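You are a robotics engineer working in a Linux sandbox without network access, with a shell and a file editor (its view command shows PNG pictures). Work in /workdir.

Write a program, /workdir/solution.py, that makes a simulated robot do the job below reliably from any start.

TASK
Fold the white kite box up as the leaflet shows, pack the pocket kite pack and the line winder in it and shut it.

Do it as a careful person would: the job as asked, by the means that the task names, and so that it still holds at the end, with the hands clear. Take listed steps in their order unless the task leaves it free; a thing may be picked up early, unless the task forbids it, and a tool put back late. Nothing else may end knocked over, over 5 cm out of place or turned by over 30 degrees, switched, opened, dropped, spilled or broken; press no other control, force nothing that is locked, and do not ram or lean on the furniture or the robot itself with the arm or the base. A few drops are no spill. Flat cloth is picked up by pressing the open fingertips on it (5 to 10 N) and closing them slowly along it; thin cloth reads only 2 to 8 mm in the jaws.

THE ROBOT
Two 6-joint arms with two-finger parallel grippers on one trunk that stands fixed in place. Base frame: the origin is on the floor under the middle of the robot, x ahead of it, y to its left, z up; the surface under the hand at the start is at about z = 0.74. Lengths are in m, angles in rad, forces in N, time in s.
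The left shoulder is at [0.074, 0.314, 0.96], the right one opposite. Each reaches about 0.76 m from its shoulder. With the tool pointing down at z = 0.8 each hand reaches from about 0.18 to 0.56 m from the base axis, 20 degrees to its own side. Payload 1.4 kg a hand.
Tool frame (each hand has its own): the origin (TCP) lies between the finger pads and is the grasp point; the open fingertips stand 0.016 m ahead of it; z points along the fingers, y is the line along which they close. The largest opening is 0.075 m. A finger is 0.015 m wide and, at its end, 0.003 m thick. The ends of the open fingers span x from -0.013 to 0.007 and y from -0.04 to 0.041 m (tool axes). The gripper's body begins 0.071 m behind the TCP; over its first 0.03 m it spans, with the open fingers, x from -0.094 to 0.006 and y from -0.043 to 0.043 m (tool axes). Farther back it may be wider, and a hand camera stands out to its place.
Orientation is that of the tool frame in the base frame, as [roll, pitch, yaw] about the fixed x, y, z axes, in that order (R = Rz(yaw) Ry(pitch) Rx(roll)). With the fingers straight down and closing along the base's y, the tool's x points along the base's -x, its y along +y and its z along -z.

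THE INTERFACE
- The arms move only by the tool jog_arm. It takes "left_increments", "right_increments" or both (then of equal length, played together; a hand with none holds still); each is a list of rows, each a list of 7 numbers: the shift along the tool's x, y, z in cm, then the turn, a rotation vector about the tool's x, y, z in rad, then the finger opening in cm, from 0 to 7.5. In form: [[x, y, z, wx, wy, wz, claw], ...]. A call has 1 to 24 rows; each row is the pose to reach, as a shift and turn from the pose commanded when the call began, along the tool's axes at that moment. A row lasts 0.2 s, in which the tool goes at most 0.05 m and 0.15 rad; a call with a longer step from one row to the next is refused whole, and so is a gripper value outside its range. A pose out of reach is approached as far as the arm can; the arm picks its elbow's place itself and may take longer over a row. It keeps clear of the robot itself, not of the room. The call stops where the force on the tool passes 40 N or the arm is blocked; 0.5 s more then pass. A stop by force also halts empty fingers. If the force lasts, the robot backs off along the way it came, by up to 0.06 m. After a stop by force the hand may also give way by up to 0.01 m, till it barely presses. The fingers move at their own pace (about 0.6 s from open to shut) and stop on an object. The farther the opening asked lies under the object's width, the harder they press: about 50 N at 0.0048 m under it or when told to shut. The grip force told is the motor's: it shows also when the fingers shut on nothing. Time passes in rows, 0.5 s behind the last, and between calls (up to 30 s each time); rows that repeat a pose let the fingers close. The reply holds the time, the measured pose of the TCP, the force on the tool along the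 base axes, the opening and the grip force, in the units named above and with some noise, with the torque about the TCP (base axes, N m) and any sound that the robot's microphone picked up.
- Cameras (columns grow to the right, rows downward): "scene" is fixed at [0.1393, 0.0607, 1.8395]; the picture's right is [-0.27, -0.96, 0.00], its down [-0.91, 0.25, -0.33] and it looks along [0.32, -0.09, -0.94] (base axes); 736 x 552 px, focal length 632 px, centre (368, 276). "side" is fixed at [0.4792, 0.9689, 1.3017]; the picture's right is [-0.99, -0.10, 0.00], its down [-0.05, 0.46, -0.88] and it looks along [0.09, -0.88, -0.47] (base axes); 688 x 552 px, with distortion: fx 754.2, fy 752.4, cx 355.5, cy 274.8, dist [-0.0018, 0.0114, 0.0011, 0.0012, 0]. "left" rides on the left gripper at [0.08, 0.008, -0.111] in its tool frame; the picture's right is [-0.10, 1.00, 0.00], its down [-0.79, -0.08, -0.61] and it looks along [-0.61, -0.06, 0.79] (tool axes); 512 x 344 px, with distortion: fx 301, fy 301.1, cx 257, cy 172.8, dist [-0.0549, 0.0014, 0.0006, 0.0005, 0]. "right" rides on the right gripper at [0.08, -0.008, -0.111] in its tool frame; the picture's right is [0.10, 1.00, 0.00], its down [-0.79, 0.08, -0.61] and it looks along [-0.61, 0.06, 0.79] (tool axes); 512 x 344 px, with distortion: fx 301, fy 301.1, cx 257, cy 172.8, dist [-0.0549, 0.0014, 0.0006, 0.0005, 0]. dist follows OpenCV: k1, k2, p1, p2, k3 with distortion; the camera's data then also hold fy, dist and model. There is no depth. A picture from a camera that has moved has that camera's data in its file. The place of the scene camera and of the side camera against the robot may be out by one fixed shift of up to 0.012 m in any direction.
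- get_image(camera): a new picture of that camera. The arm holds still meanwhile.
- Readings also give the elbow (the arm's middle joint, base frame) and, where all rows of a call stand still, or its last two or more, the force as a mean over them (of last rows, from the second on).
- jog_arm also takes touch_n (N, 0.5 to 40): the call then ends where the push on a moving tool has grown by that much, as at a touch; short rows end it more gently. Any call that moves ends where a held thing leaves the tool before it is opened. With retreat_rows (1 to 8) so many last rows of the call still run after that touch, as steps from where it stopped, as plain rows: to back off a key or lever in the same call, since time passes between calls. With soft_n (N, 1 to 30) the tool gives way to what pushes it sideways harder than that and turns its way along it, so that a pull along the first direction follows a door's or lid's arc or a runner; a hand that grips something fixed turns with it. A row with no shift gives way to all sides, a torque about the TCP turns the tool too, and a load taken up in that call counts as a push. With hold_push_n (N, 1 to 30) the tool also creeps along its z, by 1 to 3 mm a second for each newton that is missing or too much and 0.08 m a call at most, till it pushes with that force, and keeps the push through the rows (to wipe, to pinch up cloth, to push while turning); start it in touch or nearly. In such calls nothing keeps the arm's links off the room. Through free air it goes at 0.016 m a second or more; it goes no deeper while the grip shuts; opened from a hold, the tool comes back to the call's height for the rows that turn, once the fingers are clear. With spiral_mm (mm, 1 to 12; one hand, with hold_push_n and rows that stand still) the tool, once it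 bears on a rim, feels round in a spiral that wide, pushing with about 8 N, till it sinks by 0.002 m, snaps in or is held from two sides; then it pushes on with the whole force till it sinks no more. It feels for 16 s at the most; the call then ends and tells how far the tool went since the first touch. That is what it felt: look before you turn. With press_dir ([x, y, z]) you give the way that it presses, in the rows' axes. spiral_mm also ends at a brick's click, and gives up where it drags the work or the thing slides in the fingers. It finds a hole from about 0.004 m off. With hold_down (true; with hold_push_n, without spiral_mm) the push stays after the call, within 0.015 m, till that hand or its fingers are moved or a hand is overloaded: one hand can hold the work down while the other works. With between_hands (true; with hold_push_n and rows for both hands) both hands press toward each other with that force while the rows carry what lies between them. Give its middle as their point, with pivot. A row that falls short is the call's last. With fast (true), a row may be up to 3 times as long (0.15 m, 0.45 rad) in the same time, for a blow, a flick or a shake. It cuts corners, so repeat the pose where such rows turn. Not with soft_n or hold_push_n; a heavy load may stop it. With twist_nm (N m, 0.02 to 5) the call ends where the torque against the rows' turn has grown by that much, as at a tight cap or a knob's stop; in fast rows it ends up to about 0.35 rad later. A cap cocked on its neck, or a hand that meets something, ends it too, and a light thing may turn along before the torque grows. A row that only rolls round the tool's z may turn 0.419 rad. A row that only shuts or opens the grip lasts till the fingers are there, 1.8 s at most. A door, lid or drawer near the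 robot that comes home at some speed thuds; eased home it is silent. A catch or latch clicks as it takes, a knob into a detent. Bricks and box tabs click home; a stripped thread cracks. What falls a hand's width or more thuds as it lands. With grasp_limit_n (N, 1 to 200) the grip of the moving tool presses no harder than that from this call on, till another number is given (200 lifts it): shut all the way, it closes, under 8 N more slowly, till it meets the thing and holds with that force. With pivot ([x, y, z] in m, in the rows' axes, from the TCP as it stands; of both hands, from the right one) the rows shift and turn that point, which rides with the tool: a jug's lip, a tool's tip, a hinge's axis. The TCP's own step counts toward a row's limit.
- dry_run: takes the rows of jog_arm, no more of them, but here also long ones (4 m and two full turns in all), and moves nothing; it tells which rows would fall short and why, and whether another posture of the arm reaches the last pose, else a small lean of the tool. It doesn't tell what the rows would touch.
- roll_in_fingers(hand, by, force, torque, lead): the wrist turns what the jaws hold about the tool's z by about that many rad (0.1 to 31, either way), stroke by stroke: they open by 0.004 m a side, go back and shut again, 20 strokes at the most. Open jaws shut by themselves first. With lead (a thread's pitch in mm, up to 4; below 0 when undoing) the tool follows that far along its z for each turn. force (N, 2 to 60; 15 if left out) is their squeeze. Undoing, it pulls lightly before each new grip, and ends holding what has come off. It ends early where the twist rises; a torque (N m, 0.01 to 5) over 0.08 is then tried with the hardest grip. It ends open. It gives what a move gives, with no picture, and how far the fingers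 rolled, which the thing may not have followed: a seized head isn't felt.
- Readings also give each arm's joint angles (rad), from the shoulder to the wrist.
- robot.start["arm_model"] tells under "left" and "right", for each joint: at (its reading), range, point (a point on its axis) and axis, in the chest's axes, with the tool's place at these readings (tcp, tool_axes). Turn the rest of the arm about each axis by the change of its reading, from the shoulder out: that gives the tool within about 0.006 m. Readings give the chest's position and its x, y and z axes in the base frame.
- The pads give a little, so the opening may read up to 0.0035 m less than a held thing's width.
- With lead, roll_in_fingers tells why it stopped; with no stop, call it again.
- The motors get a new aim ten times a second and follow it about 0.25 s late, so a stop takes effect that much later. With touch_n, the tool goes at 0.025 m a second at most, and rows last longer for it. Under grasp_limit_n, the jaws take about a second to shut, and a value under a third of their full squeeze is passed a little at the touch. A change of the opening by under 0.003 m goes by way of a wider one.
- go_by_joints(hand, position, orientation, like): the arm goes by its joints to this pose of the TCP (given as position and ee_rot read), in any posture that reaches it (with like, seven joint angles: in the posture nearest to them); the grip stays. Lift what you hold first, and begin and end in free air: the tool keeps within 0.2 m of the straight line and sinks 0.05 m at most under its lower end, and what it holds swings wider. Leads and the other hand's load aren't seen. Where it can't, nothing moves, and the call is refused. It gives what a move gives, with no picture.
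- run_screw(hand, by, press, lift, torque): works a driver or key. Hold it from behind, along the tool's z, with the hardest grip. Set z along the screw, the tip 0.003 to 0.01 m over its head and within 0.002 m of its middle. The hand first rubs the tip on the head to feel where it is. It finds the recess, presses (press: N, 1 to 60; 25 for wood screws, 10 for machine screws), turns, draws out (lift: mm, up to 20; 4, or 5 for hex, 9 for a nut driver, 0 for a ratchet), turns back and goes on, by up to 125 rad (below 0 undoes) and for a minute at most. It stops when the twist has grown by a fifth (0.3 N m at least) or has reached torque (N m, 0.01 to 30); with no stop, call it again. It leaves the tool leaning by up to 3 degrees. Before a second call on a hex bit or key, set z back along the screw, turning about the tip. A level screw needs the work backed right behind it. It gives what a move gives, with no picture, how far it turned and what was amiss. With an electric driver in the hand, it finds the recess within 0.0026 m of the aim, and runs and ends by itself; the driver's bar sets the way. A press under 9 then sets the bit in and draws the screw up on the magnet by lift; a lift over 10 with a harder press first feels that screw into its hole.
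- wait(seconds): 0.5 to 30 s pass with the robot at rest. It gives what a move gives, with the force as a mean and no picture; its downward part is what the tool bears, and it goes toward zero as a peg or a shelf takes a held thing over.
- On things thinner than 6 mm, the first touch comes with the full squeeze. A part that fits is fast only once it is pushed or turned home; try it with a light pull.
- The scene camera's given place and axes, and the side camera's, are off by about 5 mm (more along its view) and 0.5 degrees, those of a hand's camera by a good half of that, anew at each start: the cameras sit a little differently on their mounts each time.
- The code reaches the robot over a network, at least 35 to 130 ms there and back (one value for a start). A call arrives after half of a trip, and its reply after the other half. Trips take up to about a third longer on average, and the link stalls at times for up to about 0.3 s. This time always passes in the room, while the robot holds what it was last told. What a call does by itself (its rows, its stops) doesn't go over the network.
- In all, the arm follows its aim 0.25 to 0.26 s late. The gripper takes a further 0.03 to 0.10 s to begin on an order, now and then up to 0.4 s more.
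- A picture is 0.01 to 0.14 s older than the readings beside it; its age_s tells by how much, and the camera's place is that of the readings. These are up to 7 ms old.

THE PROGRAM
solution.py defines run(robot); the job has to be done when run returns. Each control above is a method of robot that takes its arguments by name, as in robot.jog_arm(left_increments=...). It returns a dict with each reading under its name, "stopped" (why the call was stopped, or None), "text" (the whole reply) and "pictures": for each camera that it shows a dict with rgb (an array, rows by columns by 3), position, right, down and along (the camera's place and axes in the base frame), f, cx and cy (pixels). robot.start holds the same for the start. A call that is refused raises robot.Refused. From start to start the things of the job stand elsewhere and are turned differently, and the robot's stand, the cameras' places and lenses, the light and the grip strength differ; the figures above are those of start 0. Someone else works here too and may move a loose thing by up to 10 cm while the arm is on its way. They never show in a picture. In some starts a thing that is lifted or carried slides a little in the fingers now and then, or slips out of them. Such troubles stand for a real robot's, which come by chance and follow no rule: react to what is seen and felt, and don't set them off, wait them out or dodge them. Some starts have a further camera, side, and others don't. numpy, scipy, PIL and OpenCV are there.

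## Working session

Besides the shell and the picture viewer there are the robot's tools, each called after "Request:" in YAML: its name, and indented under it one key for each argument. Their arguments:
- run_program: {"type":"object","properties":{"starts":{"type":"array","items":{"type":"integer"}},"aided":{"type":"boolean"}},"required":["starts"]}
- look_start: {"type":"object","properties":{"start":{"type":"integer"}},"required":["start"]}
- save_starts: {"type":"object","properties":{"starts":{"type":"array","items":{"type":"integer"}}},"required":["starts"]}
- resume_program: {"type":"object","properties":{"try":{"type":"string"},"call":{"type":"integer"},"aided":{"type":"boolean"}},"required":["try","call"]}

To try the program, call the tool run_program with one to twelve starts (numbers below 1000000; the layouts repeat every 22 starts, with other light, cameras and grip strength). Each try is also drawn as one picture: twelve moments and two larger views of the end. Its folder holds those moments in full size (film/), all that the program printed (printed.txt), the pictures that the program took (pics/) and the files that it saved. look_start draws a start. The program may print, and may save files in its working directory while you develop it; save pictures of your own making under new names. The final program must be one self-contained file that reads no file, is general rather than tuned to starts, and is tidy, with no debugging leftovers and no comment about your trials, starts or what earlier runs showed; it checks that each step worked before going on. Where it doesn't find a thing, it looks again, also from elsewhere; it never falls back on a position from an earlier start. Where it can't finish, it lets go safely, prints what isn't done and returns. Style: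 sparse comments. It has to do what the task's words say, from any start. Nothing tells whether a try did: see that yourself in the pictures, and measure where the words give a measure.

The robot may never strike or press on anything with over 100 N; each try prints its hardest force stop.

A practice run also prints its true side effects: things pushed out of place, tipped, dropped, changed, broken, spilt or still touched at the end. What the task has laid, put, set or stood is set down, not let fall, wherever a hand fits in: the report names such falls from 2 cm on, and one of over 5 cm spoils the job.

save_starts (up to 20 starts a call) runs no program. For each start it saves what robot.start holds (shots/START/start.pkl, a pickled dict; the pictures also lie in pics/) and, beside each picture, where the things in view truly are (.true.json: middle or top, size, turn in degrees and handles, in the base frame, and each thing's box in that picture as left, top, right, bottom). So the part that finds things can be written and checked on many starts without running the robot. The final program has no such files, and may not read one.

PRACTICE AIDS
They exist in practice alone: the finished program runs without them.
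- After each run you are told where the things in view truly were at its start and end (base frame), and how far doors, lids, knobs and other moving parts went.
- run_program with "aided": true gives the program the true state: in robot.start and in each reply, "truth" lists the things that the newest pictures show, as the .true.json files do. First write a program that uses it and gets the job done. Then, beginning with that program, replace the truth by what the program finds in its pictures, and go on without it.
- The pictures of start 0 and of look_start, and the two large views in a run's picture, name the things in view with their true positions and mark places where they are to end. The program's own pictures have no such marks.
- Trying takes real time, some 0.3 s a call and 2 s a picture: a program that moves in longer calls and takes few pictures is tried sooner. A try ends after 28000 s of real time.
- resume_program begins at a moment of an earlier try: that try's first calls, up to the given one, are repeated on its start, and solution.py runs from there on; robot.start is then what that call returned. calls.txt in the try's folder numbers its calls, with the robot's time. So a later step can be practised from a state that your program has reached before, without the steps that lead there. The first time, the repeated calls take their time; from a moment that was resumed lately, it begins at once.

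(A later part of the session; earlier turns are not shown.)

```bash
cd /workdir && cat dev/j_job.py dev/z_run.py dev/x_dev.py dev/e1.py dev/e2.py dev/mk.sh dev/final.py
```

```text
ACROSS = pose(turn(EZ, 160), (425, 85, TABLE))
SQUARE = pose(turn(EZ, -90), (400, 0, TABLE))
CLOSER = pose(turn(EZ, -92), (398, 0, TABLE))


class Job(Packer):
    """The leaflet's steps, each repeated till a look shows it done."""

    def __init__(self, robot):
        super().__init__(robot)
        self.left, self.right = self.arms.values()
        self.broken = False

    def attempts(self, done, what, count=4):
        for attempt in range(count):
            if done():
                return
            yield attempt
        if not done():
            raise Trouble(what)

    def expect(self, name, angle, low, high, busy=()):
        self.box = self.box.bent({name: angle})
        self.look({name: (low, high)}, busy)

    def near(self, goal, distance, angle):
        off = inverse(goal) @ self.box.T
        return np.linalg.norm(off[:2, 3]) < distance and abs(heading(off[:3, 0])) < angle

    def get_ready(self):
        self.clear_view()
        self.find_box()
        if not self.sightings:
            self.calibrate(5)
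        for name in SIZES:
            self.set_aside(name, 325)
        for _ in self.attempts(lambda: self.near(ACROSS, 14, 5), "the blank does not slide into place", 12):
            self.drag(self.drag_plan(ACROSS))
            self.find_box()
        self.clear_view()
        self.calibrate(9)

    def raise_front(self):
        for _ in self.attempts(lambda: self.box.angle("front") > 14, "the front wall does not rise"):
            self.scoop(self.left, self.box.crease("front", 45), 58.8)
            self.expect("front", 22, 0, 60)
        for attempt in self.attempts(lambda: self.box.angle("front") > 84, "the front wall does not stand", 3):
            self.pinch_fold(self.left, self.box.crease("front", 30), self.box.angle("front"), 159 + 3 * attempt, -20)
            self.box = self.box.bent({"front": 89, ("front ear", 1): -14, ("front ear", -1): -14})
            self.look({"front": (10, 110)})

    def raise_back(self):
        for _ in self.attempts(lambda: self.box.angle("back") > 53, "the back wall does not rise", 5):
            if not self.broken:
                self.tip_up(self.left)
                self.box = self.box.bent({"back": 22})
            self.level_base(self.left)
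            self.look({"back": (0, 85)}, [self.left])
            self.broken = self.box.angle("back") > 13
            if self.broken:
                self.push_back_wall(self.right)
                self.box = self.box.bent({"back": 59})
            self.unhold(self.left)
            if self.broken:
                self.look({"back": (10, 85)})
        for attempt in self.attempts(lambda: self.box.angle("back") > 76, "the back wall does not stand"):
            self.bring_to(ACROSS, 40, 12)
            self.swing_back_wall(self.left, 149 + attempt)
            self.box = self.box.bent({"back": 80, "lid": 5})
            self.look({"back": (40, 100), "lid": (-10, 25), "tuck": (-10, 50)})

    def bring_to(self, goal, distance=10, angle=4):
        for _ in self.attempts(lambda: self.near(goal, distance, angle), "the box does not slide into place", 6):
            self.slide(goal)
            self.look()

    def hand_at(self, side):
        return self.right if side > 0 else self.left

    def hold_floor(self, arm):
        self.hold(arm, self.box.T @ pose(turn(EX, 10) @ leaning(90 + arm.side * 90, 70, -1), (-arm.side * 42, -8, 3)))

    def open_sides(self):
        return [side for side in (1, -1) if side not in self.latched]

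    def fold_ears(self, least=79):
        for side in self.open_sides():
            arm, walls = self.hand_at(side), ("front", "back")

            def out():
                return [wall for wall in walls if self.box.angle((wall + " ear", side)) < least]

            for attempt in self.attempts(lambda: not out(), "an ear does not stay in"):
                self.bring_to(SQUARE, 16, 6)
                self.hold_floor(self.other(arm))
                for wall in out():
                    self.fold_ear(arm, wall, side, 152 + 4 * attempt)
                    self.box = self.box.bent({(wall + " ear", side): 88})
                self.unhold(self.other(arm))
                self.look({**{wall: (60, 95) for wall in walls}, **{(wall + " ear", side): (-20, 108) for wall in walls}})

    def stand_walls(self):
        def low():
            return [wall for wall, least in (("back", 77), ("front", 84.5)) if self.box.angle(wall) < least]

        for attempt in self.attempts(lambda: not low(), "the long walls do not stand upright"):
            side = (-1, 1)[attempt % 2]
            arm = self.hand_at(side)
            self.bring_to(SQUARE, 16, 6)
            self.hold_floor(self.other(arm))
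            for wall in low():
                self.stand_wall(arm, wall, side, 93)
                self.let_go(arm)
                self.box = self.box.bent({wall: 88 if wall == "front" else 81})
            self.unhold(self.other(arm))
            self.look({"front": (62, 96), "back": (62, 96), ("front ear", side): (50, 100), ("back ear", side): (50, 100)})
            self.fold_ears(70)

    def fold_side(self, side):
        arm, mate = self.hand_at(side), self.hand_at(-side)
        outer, top, inner = ((part, side) for part in ("outer", "top", "inner"))
        for _ in self.attempts(lambda: side in self.latched, "a side wall does not click home"):
            self.bring_to(SQUARE, 16, 6)
            if self.box.angle(outer) < 35:
                self.fold_ears(70)
                if not self.latched:
                    self.stand_walls()
                for _ in self.attempts(lambda: self.box.angle(inner) > 9, "an inner wall does not rise"):
                    self.scoop(arm, self.box.crease(inner, -15), 56.4, 33, (side,), 22 * side, press=14.5)
                    self.expect(inner, 15, 0, 45)
            self.hold_base(mate, -side)
            prop = self.box.angle("back") < 85.5 and not self.latched
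            clicked = self.roll_side(arm, side, prop)
            self.let_go(mate) if prop else self.unhold(mate)
            if clicked:
                self.latched.add(side)
                self.box = self.box.bent({outer: 89.5, top: 82, inner: 97.5, "back": 87, ("front ear", side): 90, ("back ear", side): 90})
                self.look()
            else:
                self.box = self.box.bent({outer: 53, top: 55, inner: 60})
                self.look({outer: (0, 96), top: (0, 100), inner: (0, 115), "front": (62, 96), "back": (62, 96)})

    def pack(self, name, v, lean):
        for _ in self.attempts(lambda: self.in_box(name) is not None, f"the {name} is not in the box"):
            self.bring_to(SQUARE, 16, 6)
            self.set_aside(name, 0)
            arm = self.nearer(self.things[name])
            if self.take(arm, name):
                self.put(arm, name, v, lean)
            self.look()

    def fold_flaps(self):
        for arm in (self.right, self.left):
            name = ("wing", -arm.side)
            for attempt in self.attempts(lambda: self.pushed.get(name, 0) > 149 and self.box.angle(name) > 68,
                                         "a wing of the lid does not stay folded", 3):
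                self.bring_to(SQUARE, 12, 4)
                self.hold_tuck(self.other(arm))
                self.fold_wing(arm, 156 + 4 * attempt)
                self.let_go(self.other(arm), 34, 45)
                self.expect(name, 91, 0, 115)
        for _ in self.attempts(lambda: self.box.angle("tuck") > 52, "the tuck flap does not stay folded", 3):
            self.bring_to(CLOSER, 13, 4.5)
            self.fold_tuck(self.right)
            self.box = self.box.bent({"tuck": 65, "lid": 2})
            self.look({"lid": (-25, 20), "tuck": (0, 100)})

    def is_shut(self):
        return self.box.angle("lid") > 78 and max(lid_gap(view, self.box) for view in self.views[1:]) < 4

    def close(self):
        for _ in self.attempts(lambda: self.box.angle("lid") > 26, "the lid does not come down", 3):
            self.bring_to(CLOSER, 14, 5)
            self.hold_rim(self.left)
            self.lower_lid(self.right)
            self.unhold(self.left)
            self.expect("lid", 36, -10, 60)
        for attempt in self.attempts(self.is_shut, "the lid does not stay shut", 5):
            self.hold_rim(self.left)
            if self.box.angle("lid") <= 68:
                self.tuck_in(self.right)
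            self.press_lid(self.right, 8 + 10 * min(attempt, 2))
            self.box = self.box.bent({"tuck": 88, "lid": 91})
            self.unhold(self.left)
            self.note(self.robot.wait(seconds=10))
            self.look({"lid": (20, 96)})
            if self.box.angle("lid") <= 68:
                self.expect("tuck", 60, 20, 100)

    def let_all_go(self):
        for arm in self.arms.values():
            if arm in self.held:
                self.travel(arm, raised(self.held[arm], 60), speed=120)
                self.move({arm: [Step(self.held.pop(arm))]}, 28)
                self.let_go(arm, 74)
            elif self.clearance(arm, [arm.aim.T], arm.width) < 12:
                self.let_go(arm, min(arm.width + 14, 75), 60)
        self.park()

    def carry_out(self, step, tries=3):
        """Does a step; after trouble it frees the hands, looks and begins the step anew. Returns what went wrong."""
        trouble = None
        for _ in range(tries):
            try:
                if trouble and self.views:
                    self.look()
                return step()
            except (Trouble, ValueError, self.robot.Refused) as error:
                trouble = error
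                self.probe(error)
            with suppress(Trouble, ValueError, self.robot.Refused):
                self.let_all_go()
        return trouble

    def steps(self):
        return [("find and place the blank", self.get_ready),
                ("raise the front wall", self.raise_front),
                ("raise the back wall", self.raise_back),
                ("turn the box", lambda: self.bring_to(SQUARE)),
                ("fold the ears in", self.fold_ears),
                ("stand the long walls up", self.stand_walls),
                ("fold the right side wall", lambda: self.fold_side(1)),
                ("fold the left side wall", lambda: self.fold_side(-1)),
                ("pack the kite pack", lambda: self.pack(PACK, 28, 16)),
                ("pack the line winder", lambda: self.pack(WINDER, -24, -6)),
                ("fold the lid's flaps", self.fold_flaps),
                ("shut the lid", self.close)]


def run(robot):
    job = Job(robot)
    steps = job.steps()
    for index, (_, step) in enumerate(steps):
        trouble = job.carry_out(step)
        if trouble:
            print(f"Stopped: {trouble}. Not done: {'; '.join(what for what, _ in steps[index:])}.")
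            return
    print("The box is folded, packed and shut.")

import pickle, os, sys, time, copy, traceback, builtins
np.set_printoptions(precision=1,suppress=True,linewidth=160)
LOGF=open('log.txt','w')
def print(*a,**k):
    builtins.print(*a,**k,file=LOGF); LOGF.flush()
NCALL=[0]; OPT={'probe':(),'override':True,'stop':None}
LONG={'front wall':'front','back wall':'back','lid':'lid','tuck flap':'tuck'}
for _s,_n in ((1,'right'),(-1,'left')):
    for _k,_v in {'front ear':'front ear','back ear':'back ear','lid wing':'wing','outer wall':'outer','wall top':'top','inner wall':'inner'}.items(): LONG[f'{_n} {_k}']=(_v,_s)
TRUE={'T':None,'angles':{},'things':{},'fresh':set(),'tilt':0}; RAW=[]
def absorb(tr):
    for x in tr or []:
        n=x['name']
        if n=='white kite box': TRUE['T']=pose(turn(EZ,x['yaw']),(x['centre'][0]*1000,x['centre'][1]*1000,740)); TRUE['tilt']=x['tilt']; TRUE['fresh'].add('T')
        elif n[15:] in LONG: TRUE['angles'][LONG[n[15:]]]=x['now']; TRUE['fresh'].add(LONG[n[15:]])
        elif n in SIZES: TRUE['things'][n]=(1000*np.array(x['centre']),x['yaw'],x.get('tilt'))
class Counting:
    def __init__(s,r): s.r=r; s.start=r.start; s.Refused=r.Refused; absorb(r.start.get('truth'))
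    def __getattr__(s,n):
        def f(**k):
            NCALL[0]+=1; r=getattr(s.r,n)(**k)
            if n=='get_image': absorb(r.get('truth')); RAW[:]=[r['pictures'][k['camera']]]
            else: TRUE['fresh']=set()
            return r
        return f
_note=Rig.note
def note(self,reply):
    ex=[l[:110] for l in reply['text'].split('\n') if l and not l.startswith(('left_','right_','time','chest','stops so','left joints','right joints'))]
    F=[f"{h[0]}{np.linalg.norm(reply[h+'_force']):.0f}" for h in HANDS if np.linalg.norm(reply[h+'_force'])>29]
    fr=sys._getframe(1)
    while fr.f_code.co_name in ('play','move','new','run','squeeze','bear'): fr=fr.f_back
    if ex or F: print('  NOTE',NCALL[0],f'{fr.f_code.co_name}:{fr.f_lineno}',*F,*ex)
    if NCALL[0]>OPT.get('cap',1e9): raise KeyboardInterrupt
    if 0: print('  NOTE',NCALL[0],sys._getframe(3).f_code.co_name,*ex)
    return _note(self,reply)
Rig.note=note
def short(n): return n if isinstance(n,str) else ''.join(w[0] for w in n[0].split())+'+-'[n[1]<0]
LAST={}; MISS=[]
def fmt(est=None):
    A=TRUE['angles']; T=TRUE['T']
    if T is None: return f"{est.T[:2,3].round().astype(int).tolist()} {heading(est.T[:3,0]):.0f} "+' '.join(f'{short(k)}={v:.0f}' for k,v in est.angles.items() if abs(v-LAST.get(k,0))>1.4 and not LAST.update({k:v})) if est else ''
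    ch=[k for k in NAMES if k in TRUE['fresh'] and (abs(A[k]-LAST.get(k,0))>1.4 or est and abs(est.angle(k)-A[k])>2.5)]; LAST.update({k:A[k] for k in ch})
    s=f"{T[:2,3].round().astype(int).tolist()} {heading(T[:3,0]):.0f}"+(f" tilt {TRUE['tilt']}" if TRUE['tilt']>1 else '')
    if est: s+=f" e{(est.T-T)[:2,3].round().astype(int).tolist()}{wrap(heading(est.T[:3,0])-heading(T[:3,0])):+.0f}"
    return s+' '+' '.join(f'{short(k)}={A[k]:.0f}'+(f'({est.angle(k)-A[k]:+.0f})' if est and abs(est.angle(k)-A[k])>1.5 else '') for k in ch)
def show(arm,B,tag=''):
    t=lambda T: (inverse(B)@T)[:3,3]
    print(tag,arm.hand[0],'tip',t(arm.pose),'aim',t(arm.aim.T),'F',B[:3,:3].T@arm.force,'w',round(arm.width,1))
def probe(self,tag):
    if isinstance(tag,Exception): print('TROUBLE',NCALL[0],repr(tag),[f'{f.name}:{f.lineno}' for f in traceback.extract_tb(tag.__traceback__)[1:]]); snap(self,('scene','side')); return
    if tag.startswith('miss'):
        MISS.append(tuple(map(float,tag.split()[1:3])))
        if MISS[-1][0]>5 or MISS[-1][1]>0.035: print('   ',NCALL[0],tag,sys._getframe(2).f_code.co_name)
        return
    if tag.startswith('gap'): print('   ',NCALL[0],tag,'z',round(min(a.pose[2,3] for a in self.arms.values() if a.width>5)-740) if max(a.width for a in self.arms.values())>5 else ''); return
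    if not tag.startswith(tuple(OPT['probe'])):
        if tag.startswith(('slid','tuck','est')): print('   ',tag)
        return
    snap(self,('scene','side'))
    print(NCALL[0],' ',tag,fmt())
    for a in self.arms.values():
        if a.aim.T[2,3]<900: show(a,self.box.T,'     ')
Pilot.probe=probe
_shoot=Watcher.shoot
def shoot(self,name):
    v=_shoot(self,name); d=dict(RAW[0]); d['rgb']=cv2.imencode('.jpg',np.asarray(d['rgb'],np.uint8),[1,96,cv2.IMWRITE_JPEG_SAMPLING_FACTOR,cv2.IMWRITE_JPEG_SAMPLING_FACTOR_444])[1]; v.raw=(d,v.T,cv2.imencode('.png',v.free.astype('u1'))[1]); return v
Watcher.shoot=shoot
_follow=Watcher.follow; LOOKS=open('looks.pkl','wb')
def follow(self,views,ranges):
    prior=self.box; t=time.process_time()
    try: _follow(self,views,ranges)
    except Trouble as e:
        raise
        self.share=0
    if TRUE['T'] is not None:
        pickle.dump((NCALL[0],[v.raw for v in views],(prior.T,prior.angles),ranges,copy.deepcopy(TRUE)),LOOKS); LOOKS.flush()
    print(NCALL[0],sys._getframe(2).f_code.co_name if sys._getframe(2).f_code.co_name!='expect' else sys._getframe(3).f_code.co_name,fmt(self.box),f'F{self.box.angle("front"):.0f} B{self.box.angle("back"):.0f} q{self.share:.2f}')
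    if TRUE['T'] is not None:
        bad=[k for k in TRUE['fresh'] if k!='T' and abs(self.box.angle(k)-TRUE['angles'][k])>7]
        if 'T' in TRUE['fresh'] and (np.linalg.norm((self.box.T-TRUE['T'])[:2,3])>28 or abs(wrap(heading(self.box.T[:3,0])-heading(TRUE['T'][:3,0])))>7): bad.append('T')
        if bad: print('  TRACKFAIL',*map(short,bad))
Watcher.follow=follow
def after(cls,name,f):
    old=getattr(cls,name)
    def new(self,*a,**k):
        r=old(self,*a,**k); f(self,r,*a); return r
    setattr(cls,name,new)
after(Watcher,'find_box',lambda s,r:print(NCALL[0],'blank',fmt(s.box)))
after(Watcher,'solve',lambda s,r:print(NCALL[0],'cal',len(s.sightings),round(s.result.cost),fmt(s.box),s.result.x[:6]))
def snap(s,cams):
    for c in cams:
        if c=='any': c='side' if 'side' in s.robot.start['pictures'] else 'scene'
        if c in s.robot.start['pictures']: s.robot.get_image(camera=c)
def film(s,r,paths,*a):
    fr=sys._getframe(2)
    while fr.f_code.co_name in ('play','run'): fr=fr.f_back
    if fr.f_code.co_name in OPT.get('film',()):
        n=NCALL[0]; snap(s,[next(iter(paths)).hand if c=='hand' else c for c in OPT.get('cams',('side',))]); B=inverse(s.box.T)
        print(n,f' {fr.f_code.co_name[:8]}:{fr.f_lineno}',fmt() if OPT.get('cams',1) else '',*[f"| {a.hand[0]} w{a.width:.1f}/{a.aim.opening:.0f} g{s.reply[a.hand+'_finger_force']:.1f} {apply(B,a.pose[:3,3]).round()} e{B[:3,:3]@(a.pose-a.aim.T)[:3,3]} F{(B[:3,:3]@a.force).round()}" for a in paths])
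after(Rig,'move',film)
def tt(n): return (TRUE['things'][n][0].round().astype(int).tolist(),*TRUE['things'][n][1:]) if n in TRUE['things'] else ''
after(Watcher,'find',lambda s,r,n:print(NCALL[0],'find',n[-4:],s.things[n][:2,3].round().astype(int).tolist(),round(heading(s.things[n][:3,0])),tt(n)))
after(Packer,'take',lambda s,r,a,n:print(NCALL[0],'take',r,round(a.width,1),tt(n)))
after(Job,'pack',lambda s,r,n,*a:print('    in box',*[(apply(inverse(TRUE['T']),p).round().astype(int).tolist(),round(wrap(y-heading(TRUE['T'][:3,0]))),t) for p,y,t in TRUE['things'].values()]))
def save(job,k):
    robot,job.robot=job.robot,None; reply,job.reply=job.reply,None; job.result=None
    def plain(o): return {n:(plain(v) if isinstance(v,(Arm,Camera,Box,Step,Kinematics)) else v) for n,v in o.__dict__.items() if n!='arm'}
    pickle.dump(dict(k=k,call=NCALL[0],start={n:v for n,v in robot.start.items() if n!='truth'} if not os.path.exists('start.pkl') else None,arms={h:{n:getattr(a,n) for n in ('offsets','trunk','lead','shift','command','wanted','reading','joints','width','lost')} for h,a in job.arms.items()},
        aims={h:(a.aim.T,a.aim.opening,a.aim.wrench) for h,a in job.arms.items()},cams={n:c.error for n,c in job.cameras.items()},box=(job.box.T,job.box.angles),things=job.things,
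        extra={n:v for n,v in job.__dict__.items() if n in('sightings','places','clicks','seen','broken','latched','pushed')},true=TRUE),open(f'state{k}.pkl','wb'))
    open('start.pkl','w'); job.robot,job.reply=robot,reply
def restore(robot):
    import glob
    here=1000*np.r_[robot.start['left_position'],robot.start['right_position']]; best=None
    for f in glob.glob('/workdir/runs/*/state*.pkl'):
        if int(f.split('/')[-2].split('_')[0])<63: continue
        d=pickle.load(open(f,'rb')); gap=np.abs(here-np.r_[d['arms']['left']['reading'][:3,3],d['arms']['right']['reading'][:3,3]]).sum()
        if best is None or gap<best[0]: best=(gap,f,d)
    gap,f,d=best; run=f.split('/')[-2]; print('restored',run,d['k'],round(gap,2)); OPT['k']=d['k']
    st=next(s for s in (pickle.load(open(f,'rb'))['start'] for f in sorted(glob.glob(f'/workdir/runs/{run}/state*.pkl'))) if s)
    robot=Counting(robot); robot.start=st; job=Job(robot); NCALL[0]=d['call']; TRUE.update(d['true'])
    for h,a in job.arms.items(): a.__dict__.update(d['arms'][h]); T,o,w=d['aims'][h]; a.aim=Step(T,o,w[:3],w[3:])
    for n,c in job.cameras.items(): c.error=d['cams'][n]
    job.box=Box(*d['box']); job.things=d['things']; job.__dict__.update(d['extra']); job.reply=None; return job
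def go(job,last=99):
    first=OPT.get('k',0)
    try:
        if first>1: job.look()
        for k,(what,step) in enumerate(job.steps()):
            if first<=k<=last:
                t=job.carry_out(step,OPT.get('tries',2))
                if t: raise t
                save(job,k+1); print(f'== state{k+1} at call {NCALL[0]}: {what} (cpu {time.process_time():.0f})')
        job.robot.wait(seconds=30); snap(job,('scene','left')); print('END',fmt(),TRUE['angles']['lid'],TRUE['angles']['tuck'],TRUE['angles']['front'])
        print('DONE',np.percentile(MISS,(50,90,100),axis=0).T*((1,),(100,)))
    except (Exception,KeyboardInterrupt) as e:
        print('FAILED',NCALL[0],repr(e),[f'{f.name}:{f.lineno}' for f in traceback.extract_tb(e.__traceback__)[1:]])
        snap(job,('scene','side'))
        print('   ',fmt())
def run(robot):
    OPT.update(cap=900, probe=('pressed',))
    go(Job(Counting(robot)))
def run(robot):
    OPT.update(cap=900, probe=('pressed',), film=('tuck_in',), cams=('side','scene'), tries=1)
    go(restore(robot))
#!/bin/bash
cd /workdir/dev; cat [a-w]_*.py > /dev/null; cat $(ls [a-s]_*.py) x_dev.py $1 > ../solution.py; python3 -m py_compile ../solution.py; date
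import glob,re,subprocess
s='\n\n\n'.join(open(f).read().strip('\n') for f in sorted(glob.glob('/workdir/dev/[a-s]_*.py'))+['/workdir/dev/z_run.py'])+'\n'
s=re.sub(r'^ *self\.probe\(.*\)\n','',s,flags=re.M)
s=re.sub(r' *worst = min\(arm.margin.*\n.*\n.*out of reach", arm.hand.*\n','',s)
s=s.replace('self.box, self.share = best','self.box = best[0]').replace('self.result = least_squares','result = least_squares').replace('take(self.result.x)','take(result.x)')
s=re.sub(r'\n{4,}','\n\n\n',s)
assert 'probe' not in s and 'self.share' not in s
open('/workdir/solution.py','w').write(s); compile(s,'s','exec')
names=set(re.findall(r'def (\w+)',s))|set(re.findall(r'^([A-Z_]+) =',s,re.M))
print(len(s.splitlines()),'lines; unused:',[n for n in names if len(re.findall(r'\b'+n+r'\b',s))<2 and n not in('run','__init__')],'longest',max(map(len,s.splitlines())))
```

```bash
cd /workdir && cat dev/d_robot.py dev/e_room.py
```

```text
STIFFNESS = vec(78, 78, 78, 12, 11, 11)
DEADBAND = np.radians([0.24, 0.7, 0.42, 0.4, 0.42, 0.41])
LASH = np.radians([0.13, 0.07, 0.06, 0.03, 0.05, 0.03])
SAG = np.radians([0, 0.05, 0.08, 0.6, 1.0, 0])
FLEX = np.radians([0.05, 0.055, 0.03, 0.3, 0.34, 0.33])
TIP = pose(None, (0, 0, 15))
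TRUNK = about(vec(60, 0, 919), EY, -0.95)


class Trouble(Exception):
    pass


class Step:
    """Pose of the point between the fingertips, opening, and the force that the hand is to exert there."""

    def __init__(self, T, opening=None, force=(0, 0, 0), torque=(0, 0, 0)):
        self.T, self.opening, self.wrench = T, opening, np.r_[force, torque].astype(float)

    def toward(self, other, s):
        wrench = self.wrench + s * (other.wrench - self.wrench)
        return Step(blend(self.T, other.T, s), other.opening, wrench[:3], wrench[3:])


class Arm:
    """One soft arm: turns wanted poses and forces into commands, and readings into true poses."""

    def __init__(self, start, hand):
        self.hand, self.side = hand, SIDE[hand]
        self.kin = Kinematics(start, hand)
        self.offsets, self.lead = np.zeros(6), np.zeros(6)
        self.trunk, self.shift = TRUNK, np.zeros(3)
        self.read(start)
        self.adopt()

    def read(self, reply):
        R = Rotation.from_euler("xyz", reply[self.hand + "_ee_rot"]).as_matrix()
        self.reading = pose(R, 1000 * np.array(reply[self.hand + "_position"]))
        self.joints = self.kin.solve(self.reading)[0]
        self.width = 1000 * reply[self.hand + "_width"]
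        self.posture = list(reply[self.hand + "_joint angles"])

    def adopt(self):
        """After a stop the commanded pose is known only roughly."""
        self.command, self.wanted, self.lost = self.reading, self.joints, True
        self.aim = Step(self.pose, self.width)

    def jacobian(self, q):
        links = self.kin.links(q)
        tip = (links[-1] @ self.kin.home @ TIP)[:3, 3]
        axes = np.array([T[:3, :3] @ a for T, a in zip(links, self.kin.axes)])
        points = np.array([apply(T, p) for T, p in zip(links, self.kin.points)])
        return np.hstack([np.cross(axes, tip - points) / 1000, axes]).T

    def sag(self, q):
        kin, links = self.kin, self.kin.links(q)
        masses = ((1, 1.47, (kin.points[1] + kin.points[2]) / 2), (2, 0.98, (kin.points[2] + kin.points[3]) / 2),
                  (3, 0.47, kin.wrist - vec(20, 0, 20)), (4, 0.4, kin.wrist), (5, 0.7, apply(kin.home, (-40, 0, -90))))
        torque = np.zeros(6)
        for j in range(1, 5):
            moment = sum(m * (apply(links[i], c) - apply(links[j], kin.points[j])) for i, m, c in masses if i >= j)
            axis = links[j][:3, :3] @ kin.axes[j]
            torque[j] = 0.00981 * (axis[1] * moment[0] - axis[0] * moment[1])
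        return SAG * torque

    @property
    def load(self):
        """Joint torques beyond friction."""
        lag = self.kin.solve(self.command)[0] - self.joints
        return STIFFNESS * (lag - np.clip(lag, -DEADBAND, DEADBAND))

    @property
    def force(self):
        return np.linalg.lstsq(self.jacobian(self.joints)[:3].T, self.load, rcond=None)[0]

    @property
    def pose(self):
        return self.tool_at(self.bent(self.joints)) @ TIP

    def bent(self, q):
        return q + self.sag(q) - FLEX * self.load - LASH * self.lead / DEADBAND

    def tool_at(self, q):
        return pose(None, self.shift) @ self.trunk @ self.kin.tool(q + self.offsets)

    def joints_for(self, T):
        q = self.kin.solve(inverse(self.trunk) @ pose(None, -self.shift) @ T @ inverse(TIP))[0]
        return q - self.offsets - self.sag(q)

    def margin(self, T):
        true = self.kin.solve(T @ inverse(TIP))[1]
        return true if true < -0.05 else self.kin.solve(self.kin.tool(self.joints_for(T)))[1]

    def command_for(self, step):
        """Call in the order of the path: the command leads each joint by its friction."""
        q = self.joints_for(step.T)
        self.lead = np.clip(self.lead + 3 * (q - self.wanted), -DEADBAND, DEADBAND)
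        self.wanted = q
        return self.kin.tool(q + self.lead * (1 + LASH / DEADBAND) + (self.jacobian(q).T @ step.wrench) * (1 / STIFFNESS + FLEX))


class Rig:
    """Moves the hands along true poses."""

    def __init__(self, robot):
        self.robot = robot
        self.arms = {hand: Arm(robot.start, hand) for hand in HANDS}
        self.clicks = 0

    def note(self, reply):
        for arm in self.arms.values():
            arm.read(reply)
        self.reply = reply
        self.clicks += reply["text"].count("click")
        return reply

    def recover(self, moving):
        """A stop takes back the commands of both hands; one that was holding something down presses again."""
        stopped = self.reply["stopped"]
        holding = {arm: [arm.aim] for arm in self.arms.values() if stopped and arm not in moving and arm.aim.wrench.any()}
        for arm in self.arms.values():
            if stopped or arm in moving:
                arm.adopt()
        if holding:
            self.move(holding, 28)

    def pin_command(self, arm):
        """A tiny move to an absolute pose, in free air, makes the commanded pose known again."""
        step = Step(pose(None, 2 * EZ) @ arm.pose, arm.aim.opening)
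        command = arm.command_for(step)
        angles = Rotation.from_matrix(command[:3, :3]).as_euler("xyz")
        try:
            self.note(self.robot.go_by_joints(hand=arm.hand, position=(command[:3, 3] / 1000).tolist(),
                                              orientation=angles.tolist(), like=arm.posture))
        except self.robot.Refused:
            return
        arm.command, arm.aim = command, step
        arm.lost = False
        if self.reply["stopped"]:
            self.recover([arm])

    def move(self, paths, speed=100.0, rest=0, **options):
        """paths: {arm: [Step, ...]}, played together. speed is in mm/s."""
        rows = {arm: [] for arm in paths}
        now = {arm: arm.aim for arm in paths}
        for i in range(max(len(path) for path in paths.values())):
            goal, count = {}, 1
            for arm, path in paths.items():
                a, b = now[arm], path[min(i, len(path) - 1)]
                goal[arm] = b = Step(b.T, a.opening if b.opening is None else b.opening, b.wrench[:3], b.wrench[3:])
                D = inverse(a.T) @ b.T
                travel = np.linalg.norm(D[:3, 3]) + 2 * np.linalg.norm((b.wrench - a.wrench)[:3])
                count = max(count, travel / (0.2 * speed),
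                            np.linalg.norm(log_rot(D[:3, :3])) / min(0.12, 0.04 + speed / 1000))
            count = int(np.ceil(count - 1e-3))
            for arm in paths:
                rows[arm] += [now[arm].toward(goal[arm], k / count) for k in range(1, count + 1)]
            now = goal
        for arm in paths:
            rows[arm] += rows[arm][-1:] * rest
            worst = min(arm.margin(step.T) for step in rows[arm])
            if worst < 0:
                print("out of reach", arm.hand, round(worst, 2))
        return self.play(rows, **options)

    def play(self, rows, **options):
        first, total = 0, len(next(iter(rows.values())))
        while first < total:
            call, ends = dict(options), {}
            for arm, path in rows.items():
                back, call[arm.hand + "_increments"], last = inverse(arm.command), [], np.eye(4)
                for step in path[first:first + 24]:
                    ends[arm] = (arm.command_for(step), step)
                    D = back @ ends[arm][0]
                    jump = inverse(last) @ D
                    share = min(1, 48 / (np.linalg.norm(jump[:3, 3]) + 1e-6), 0.145 / (np.linalg.norm(log_rot(jump[:3, :3])) + 1e-6))
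                    last = blend(last, D, share)
                    row = [*(last[:3, 3] / 10), *log_rot(last[:3, :3]), np.clip(step.opening, 0, 75) / 10]
                    call[arm.hand + "_increments"].append([float(x) for x in row])
                ends[arm] = (arm.command @ last, step)
            reply = self.note(self.robot.jog_arm(**call))
            for arm in rows:
                arm.command, arm.aim = ends[arm]
            if reply["stopped"] or "out of reach" in reply["text"]:
                self.recover(rows)
                row = re.search(r"stopped in row (\d+).*left the tool", reply["text"])
                if not row:
                    return False
                first += max(int(row.group(1)) - 1, 1) - 24
            first += 24
        return True


PLATFORM = vec(160, 945)
BACK_OF_ROOM = 675.0
BALL = np.array([unit(v) for v in product((-1, 0, 1), repeat=3) if any(v)])


def arm_balls(arm, T, opening):
    """Balls (x, y, z, radius) that cover the hand and the forearm."""
    finger = ((0, 2, -5, 5), (-4, 3, -18, 9), (-9, 4, -34, 13), (-24, 4, -46, 13), (-10, 9, -62, 18), (-38, 9, -68, 18))
    balls = [(x, s * (opening / 2 + y), z, r) for x, y, z, r in finger for s in (1, -1)]
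    balls += [(x, y, -105, 23) for x in (-74, -44, -14) for y in (-25, 25)]
    balls += [(-44, 0, -145, 36), (-44, 0, -185, 40), (88, 0, -132, 32), (35, 0, -140, 16)]
    balls = np.array(balls, float)
    balls[:, :3] = apply(T, balls[:, :3])
    links = arm.kin.links(arm.kin.solve(T @ inverse(TIP))[0])
    elbow, pitch = (apply(links[j], arm.kin.points[j]) for j in (2, 3))
    motor = [np.r_[apply(links[3], arm.kin.wrist - offset), 34] for offset in (vec(50, 0, 0), vec(35, 0, 35))]
    return np.vstack([balls] + motor + [np.r_[pitch + s * (elbow - pitch), 42] for s in np.linspace(0, 1, 5)])


def room_clearance(balls):
    x, z, r = balls[:, 0], balls[:, 2], balls[:, 3]
    platform = np.hypot(np.maximum(x - PLATFORM[0], 0), np.maximum(z - PLATFORM[1], 0))
    leaflet = np.hypot(np.maximum(BACK_OF_ROOM - x, 0), np.maximum(z - TABLE - 280, 0))
    return (np.minimum(np.minimum(platform + 15, leaflet), z - TABLE) - r).min()


def ball_gap(a, b):
    return (np.linalg.norm(a[:, None, :3] - b[:, :3], axis=2) - a[:, 3:] - b[:, 3]).min()


def raised(T, height):
    return pose(T[:3, :3], T[:3, 3] + height * EZ)


def backed(T, distance):
    return T @ pose(None, (0, 0, -distance))


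def leaning(azimuth, elevation, flip=1):
    """Hand whose wrist lies toward this azimuth from its fingertips; with flip 1 the camera is on top."""
    out = vec(cosd(azimuth), sind(azimuth), 0)
    return frame(-out * cosd(elevation) - EZ * sind(elevation), flip * (EZ * cosd(elevation) - out * sind(elevation)))


class Pilot(Rig):
    """Takes a hand through free air, round the box, the things and the other arm."""

    def __init__(self, robot):
        super().__init__(robot)
        self.box = None
        self.things = {}

    def other(self, arm):
        return self.arms["right" if arm.side > 0 else "left"]

    def clearance(self, arm, poses, opening):
        mate = self.other(arm)
        fixed = arm_balls(mate, mate.aim.T, mate.width)
        balls = np.vstack([arm_balls(arm, T, opening) for T in poses])
        gaps = [room_clearance(balls), ball_gap(balls, fixed) - 20]
        if self.box is not None:
            gaps.append((self.box.distance(balls[:, :3]) - balls[:, 3]).min())
        for T in self.things.values():
            gaps.append(ball_gap(balls, np.array([np.r_[apply(T, (x, 0, -17)), 30] for x in (-45, -15, 15, 45)])))
        return min(gaps)

    def joint_line(self, arm, A, B):
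        a, b = (arm.kin.solve(T @ inverse(TIP))[0] for T in (A, B))
        count = int(max(np.abs(b - a).max() / 0.11, np.linalg.norm(B[:3, 3] - A[:3, 3]) / 35)) + 1
        return [arm.kin.tool(a + (b - a) * k / count) @ TIP for k in range(1, count + 1)]

    def rest_pose(self, arm):
        """Beside the box, which the hand's camera sees from there."""
        return pose(frame((0, -0.7 * arm.side, -1), (-0.2, arm.side, 0)), (385, 225 * arm.side, TABLE + 215))

    def route(self, arm, goal, opening):
        start, best = arm.aim.T, None
        rest = self.rest_pose(arm)
        need = min(18, self.clearance(arm, [start], opening) - 2, self.clearance(arm, [goal], opening) - 2)
        options = [[]] + [[raised(start, a), raised(goal, b)] for a, b in ((40, 40), (90, 0), (0, 90), (90, 90), (150, 150))]
        options += [[backed(start, a), backed(goal, b)] for a, b in ((60, 0), (0, 60), (60, 60))]
        options += [[out, rest, into] for out in (start, raised(start, 70), backed(start, 70))
                    for into in (goal, raised(goal, 70), backed(goal, 70))]
        for vias in options:
            if min([arm.margin(T) for T in vias], default=1) < 0.03:
                continue
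            ends = [start] + vias + [goal]
            path = [T for A, B in zip(ends, ends[1:]) if not np.allclose(A, B) for T in self.joint_line(arm, A, B)]
            gap = self.clearance(arm, path or [goal], opening)
            if gap >= need:
                return path
            if best is None or gap > best[0]:
                best = (gap, path)
        if best[0] < min(need, 0) - 8:
            raise Trouble(f"no free way for the {arm.hand} hand")
        return best[1]

    def travel(self, arm, goal, opening=None, speed=200.0):
        if arm.margin(goal) < 0:
            raise Trouble(f"a pose is out of the {arm.hand} hand's reach")
        grip = {} if opening is None else {"grasp_limit_n": 60}
        for _ in range(3):
            if arm.lost:
                self.pin_command(arm)
            path = self.route(arm, goal, max(opening or 0, arm.width)) or [goal]
            if not self.move({arm: [Step(T, opening) for T in path]}, speed, **grip):
                self.move({arm: [Step(raised(arm.aim.T, 15))]})
                continue
            if grip and abs(arm.width - opening) > 3:
                self.move({arm: [Step(goal, opening)]}, rest=6)
            miss = inverse(goal) @ arm.pose
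            self.probe(f"miss {np.linalg.norm(miss[:3, 3]):.1f} {np.linalg.norm(log_rot(miss[:3, :3])):.3f} {arm.hand}")
            if np.linalg.norm(miss[:3, 3]) < 12 and np.linalg.norm(log_rot(miss[:3, :3])) < 0.08:
                return
            arm.adopt()
        raise Trouble(f"the {arm.hand} hand is held up on its way")

    def park(self, *arms):
        for arm in arms or self.arms.values():
            if not np.allclose(arm.aim.T, self.rest_pose(arm)):
                self.travel(arm, self.rest_pose(arm))
```

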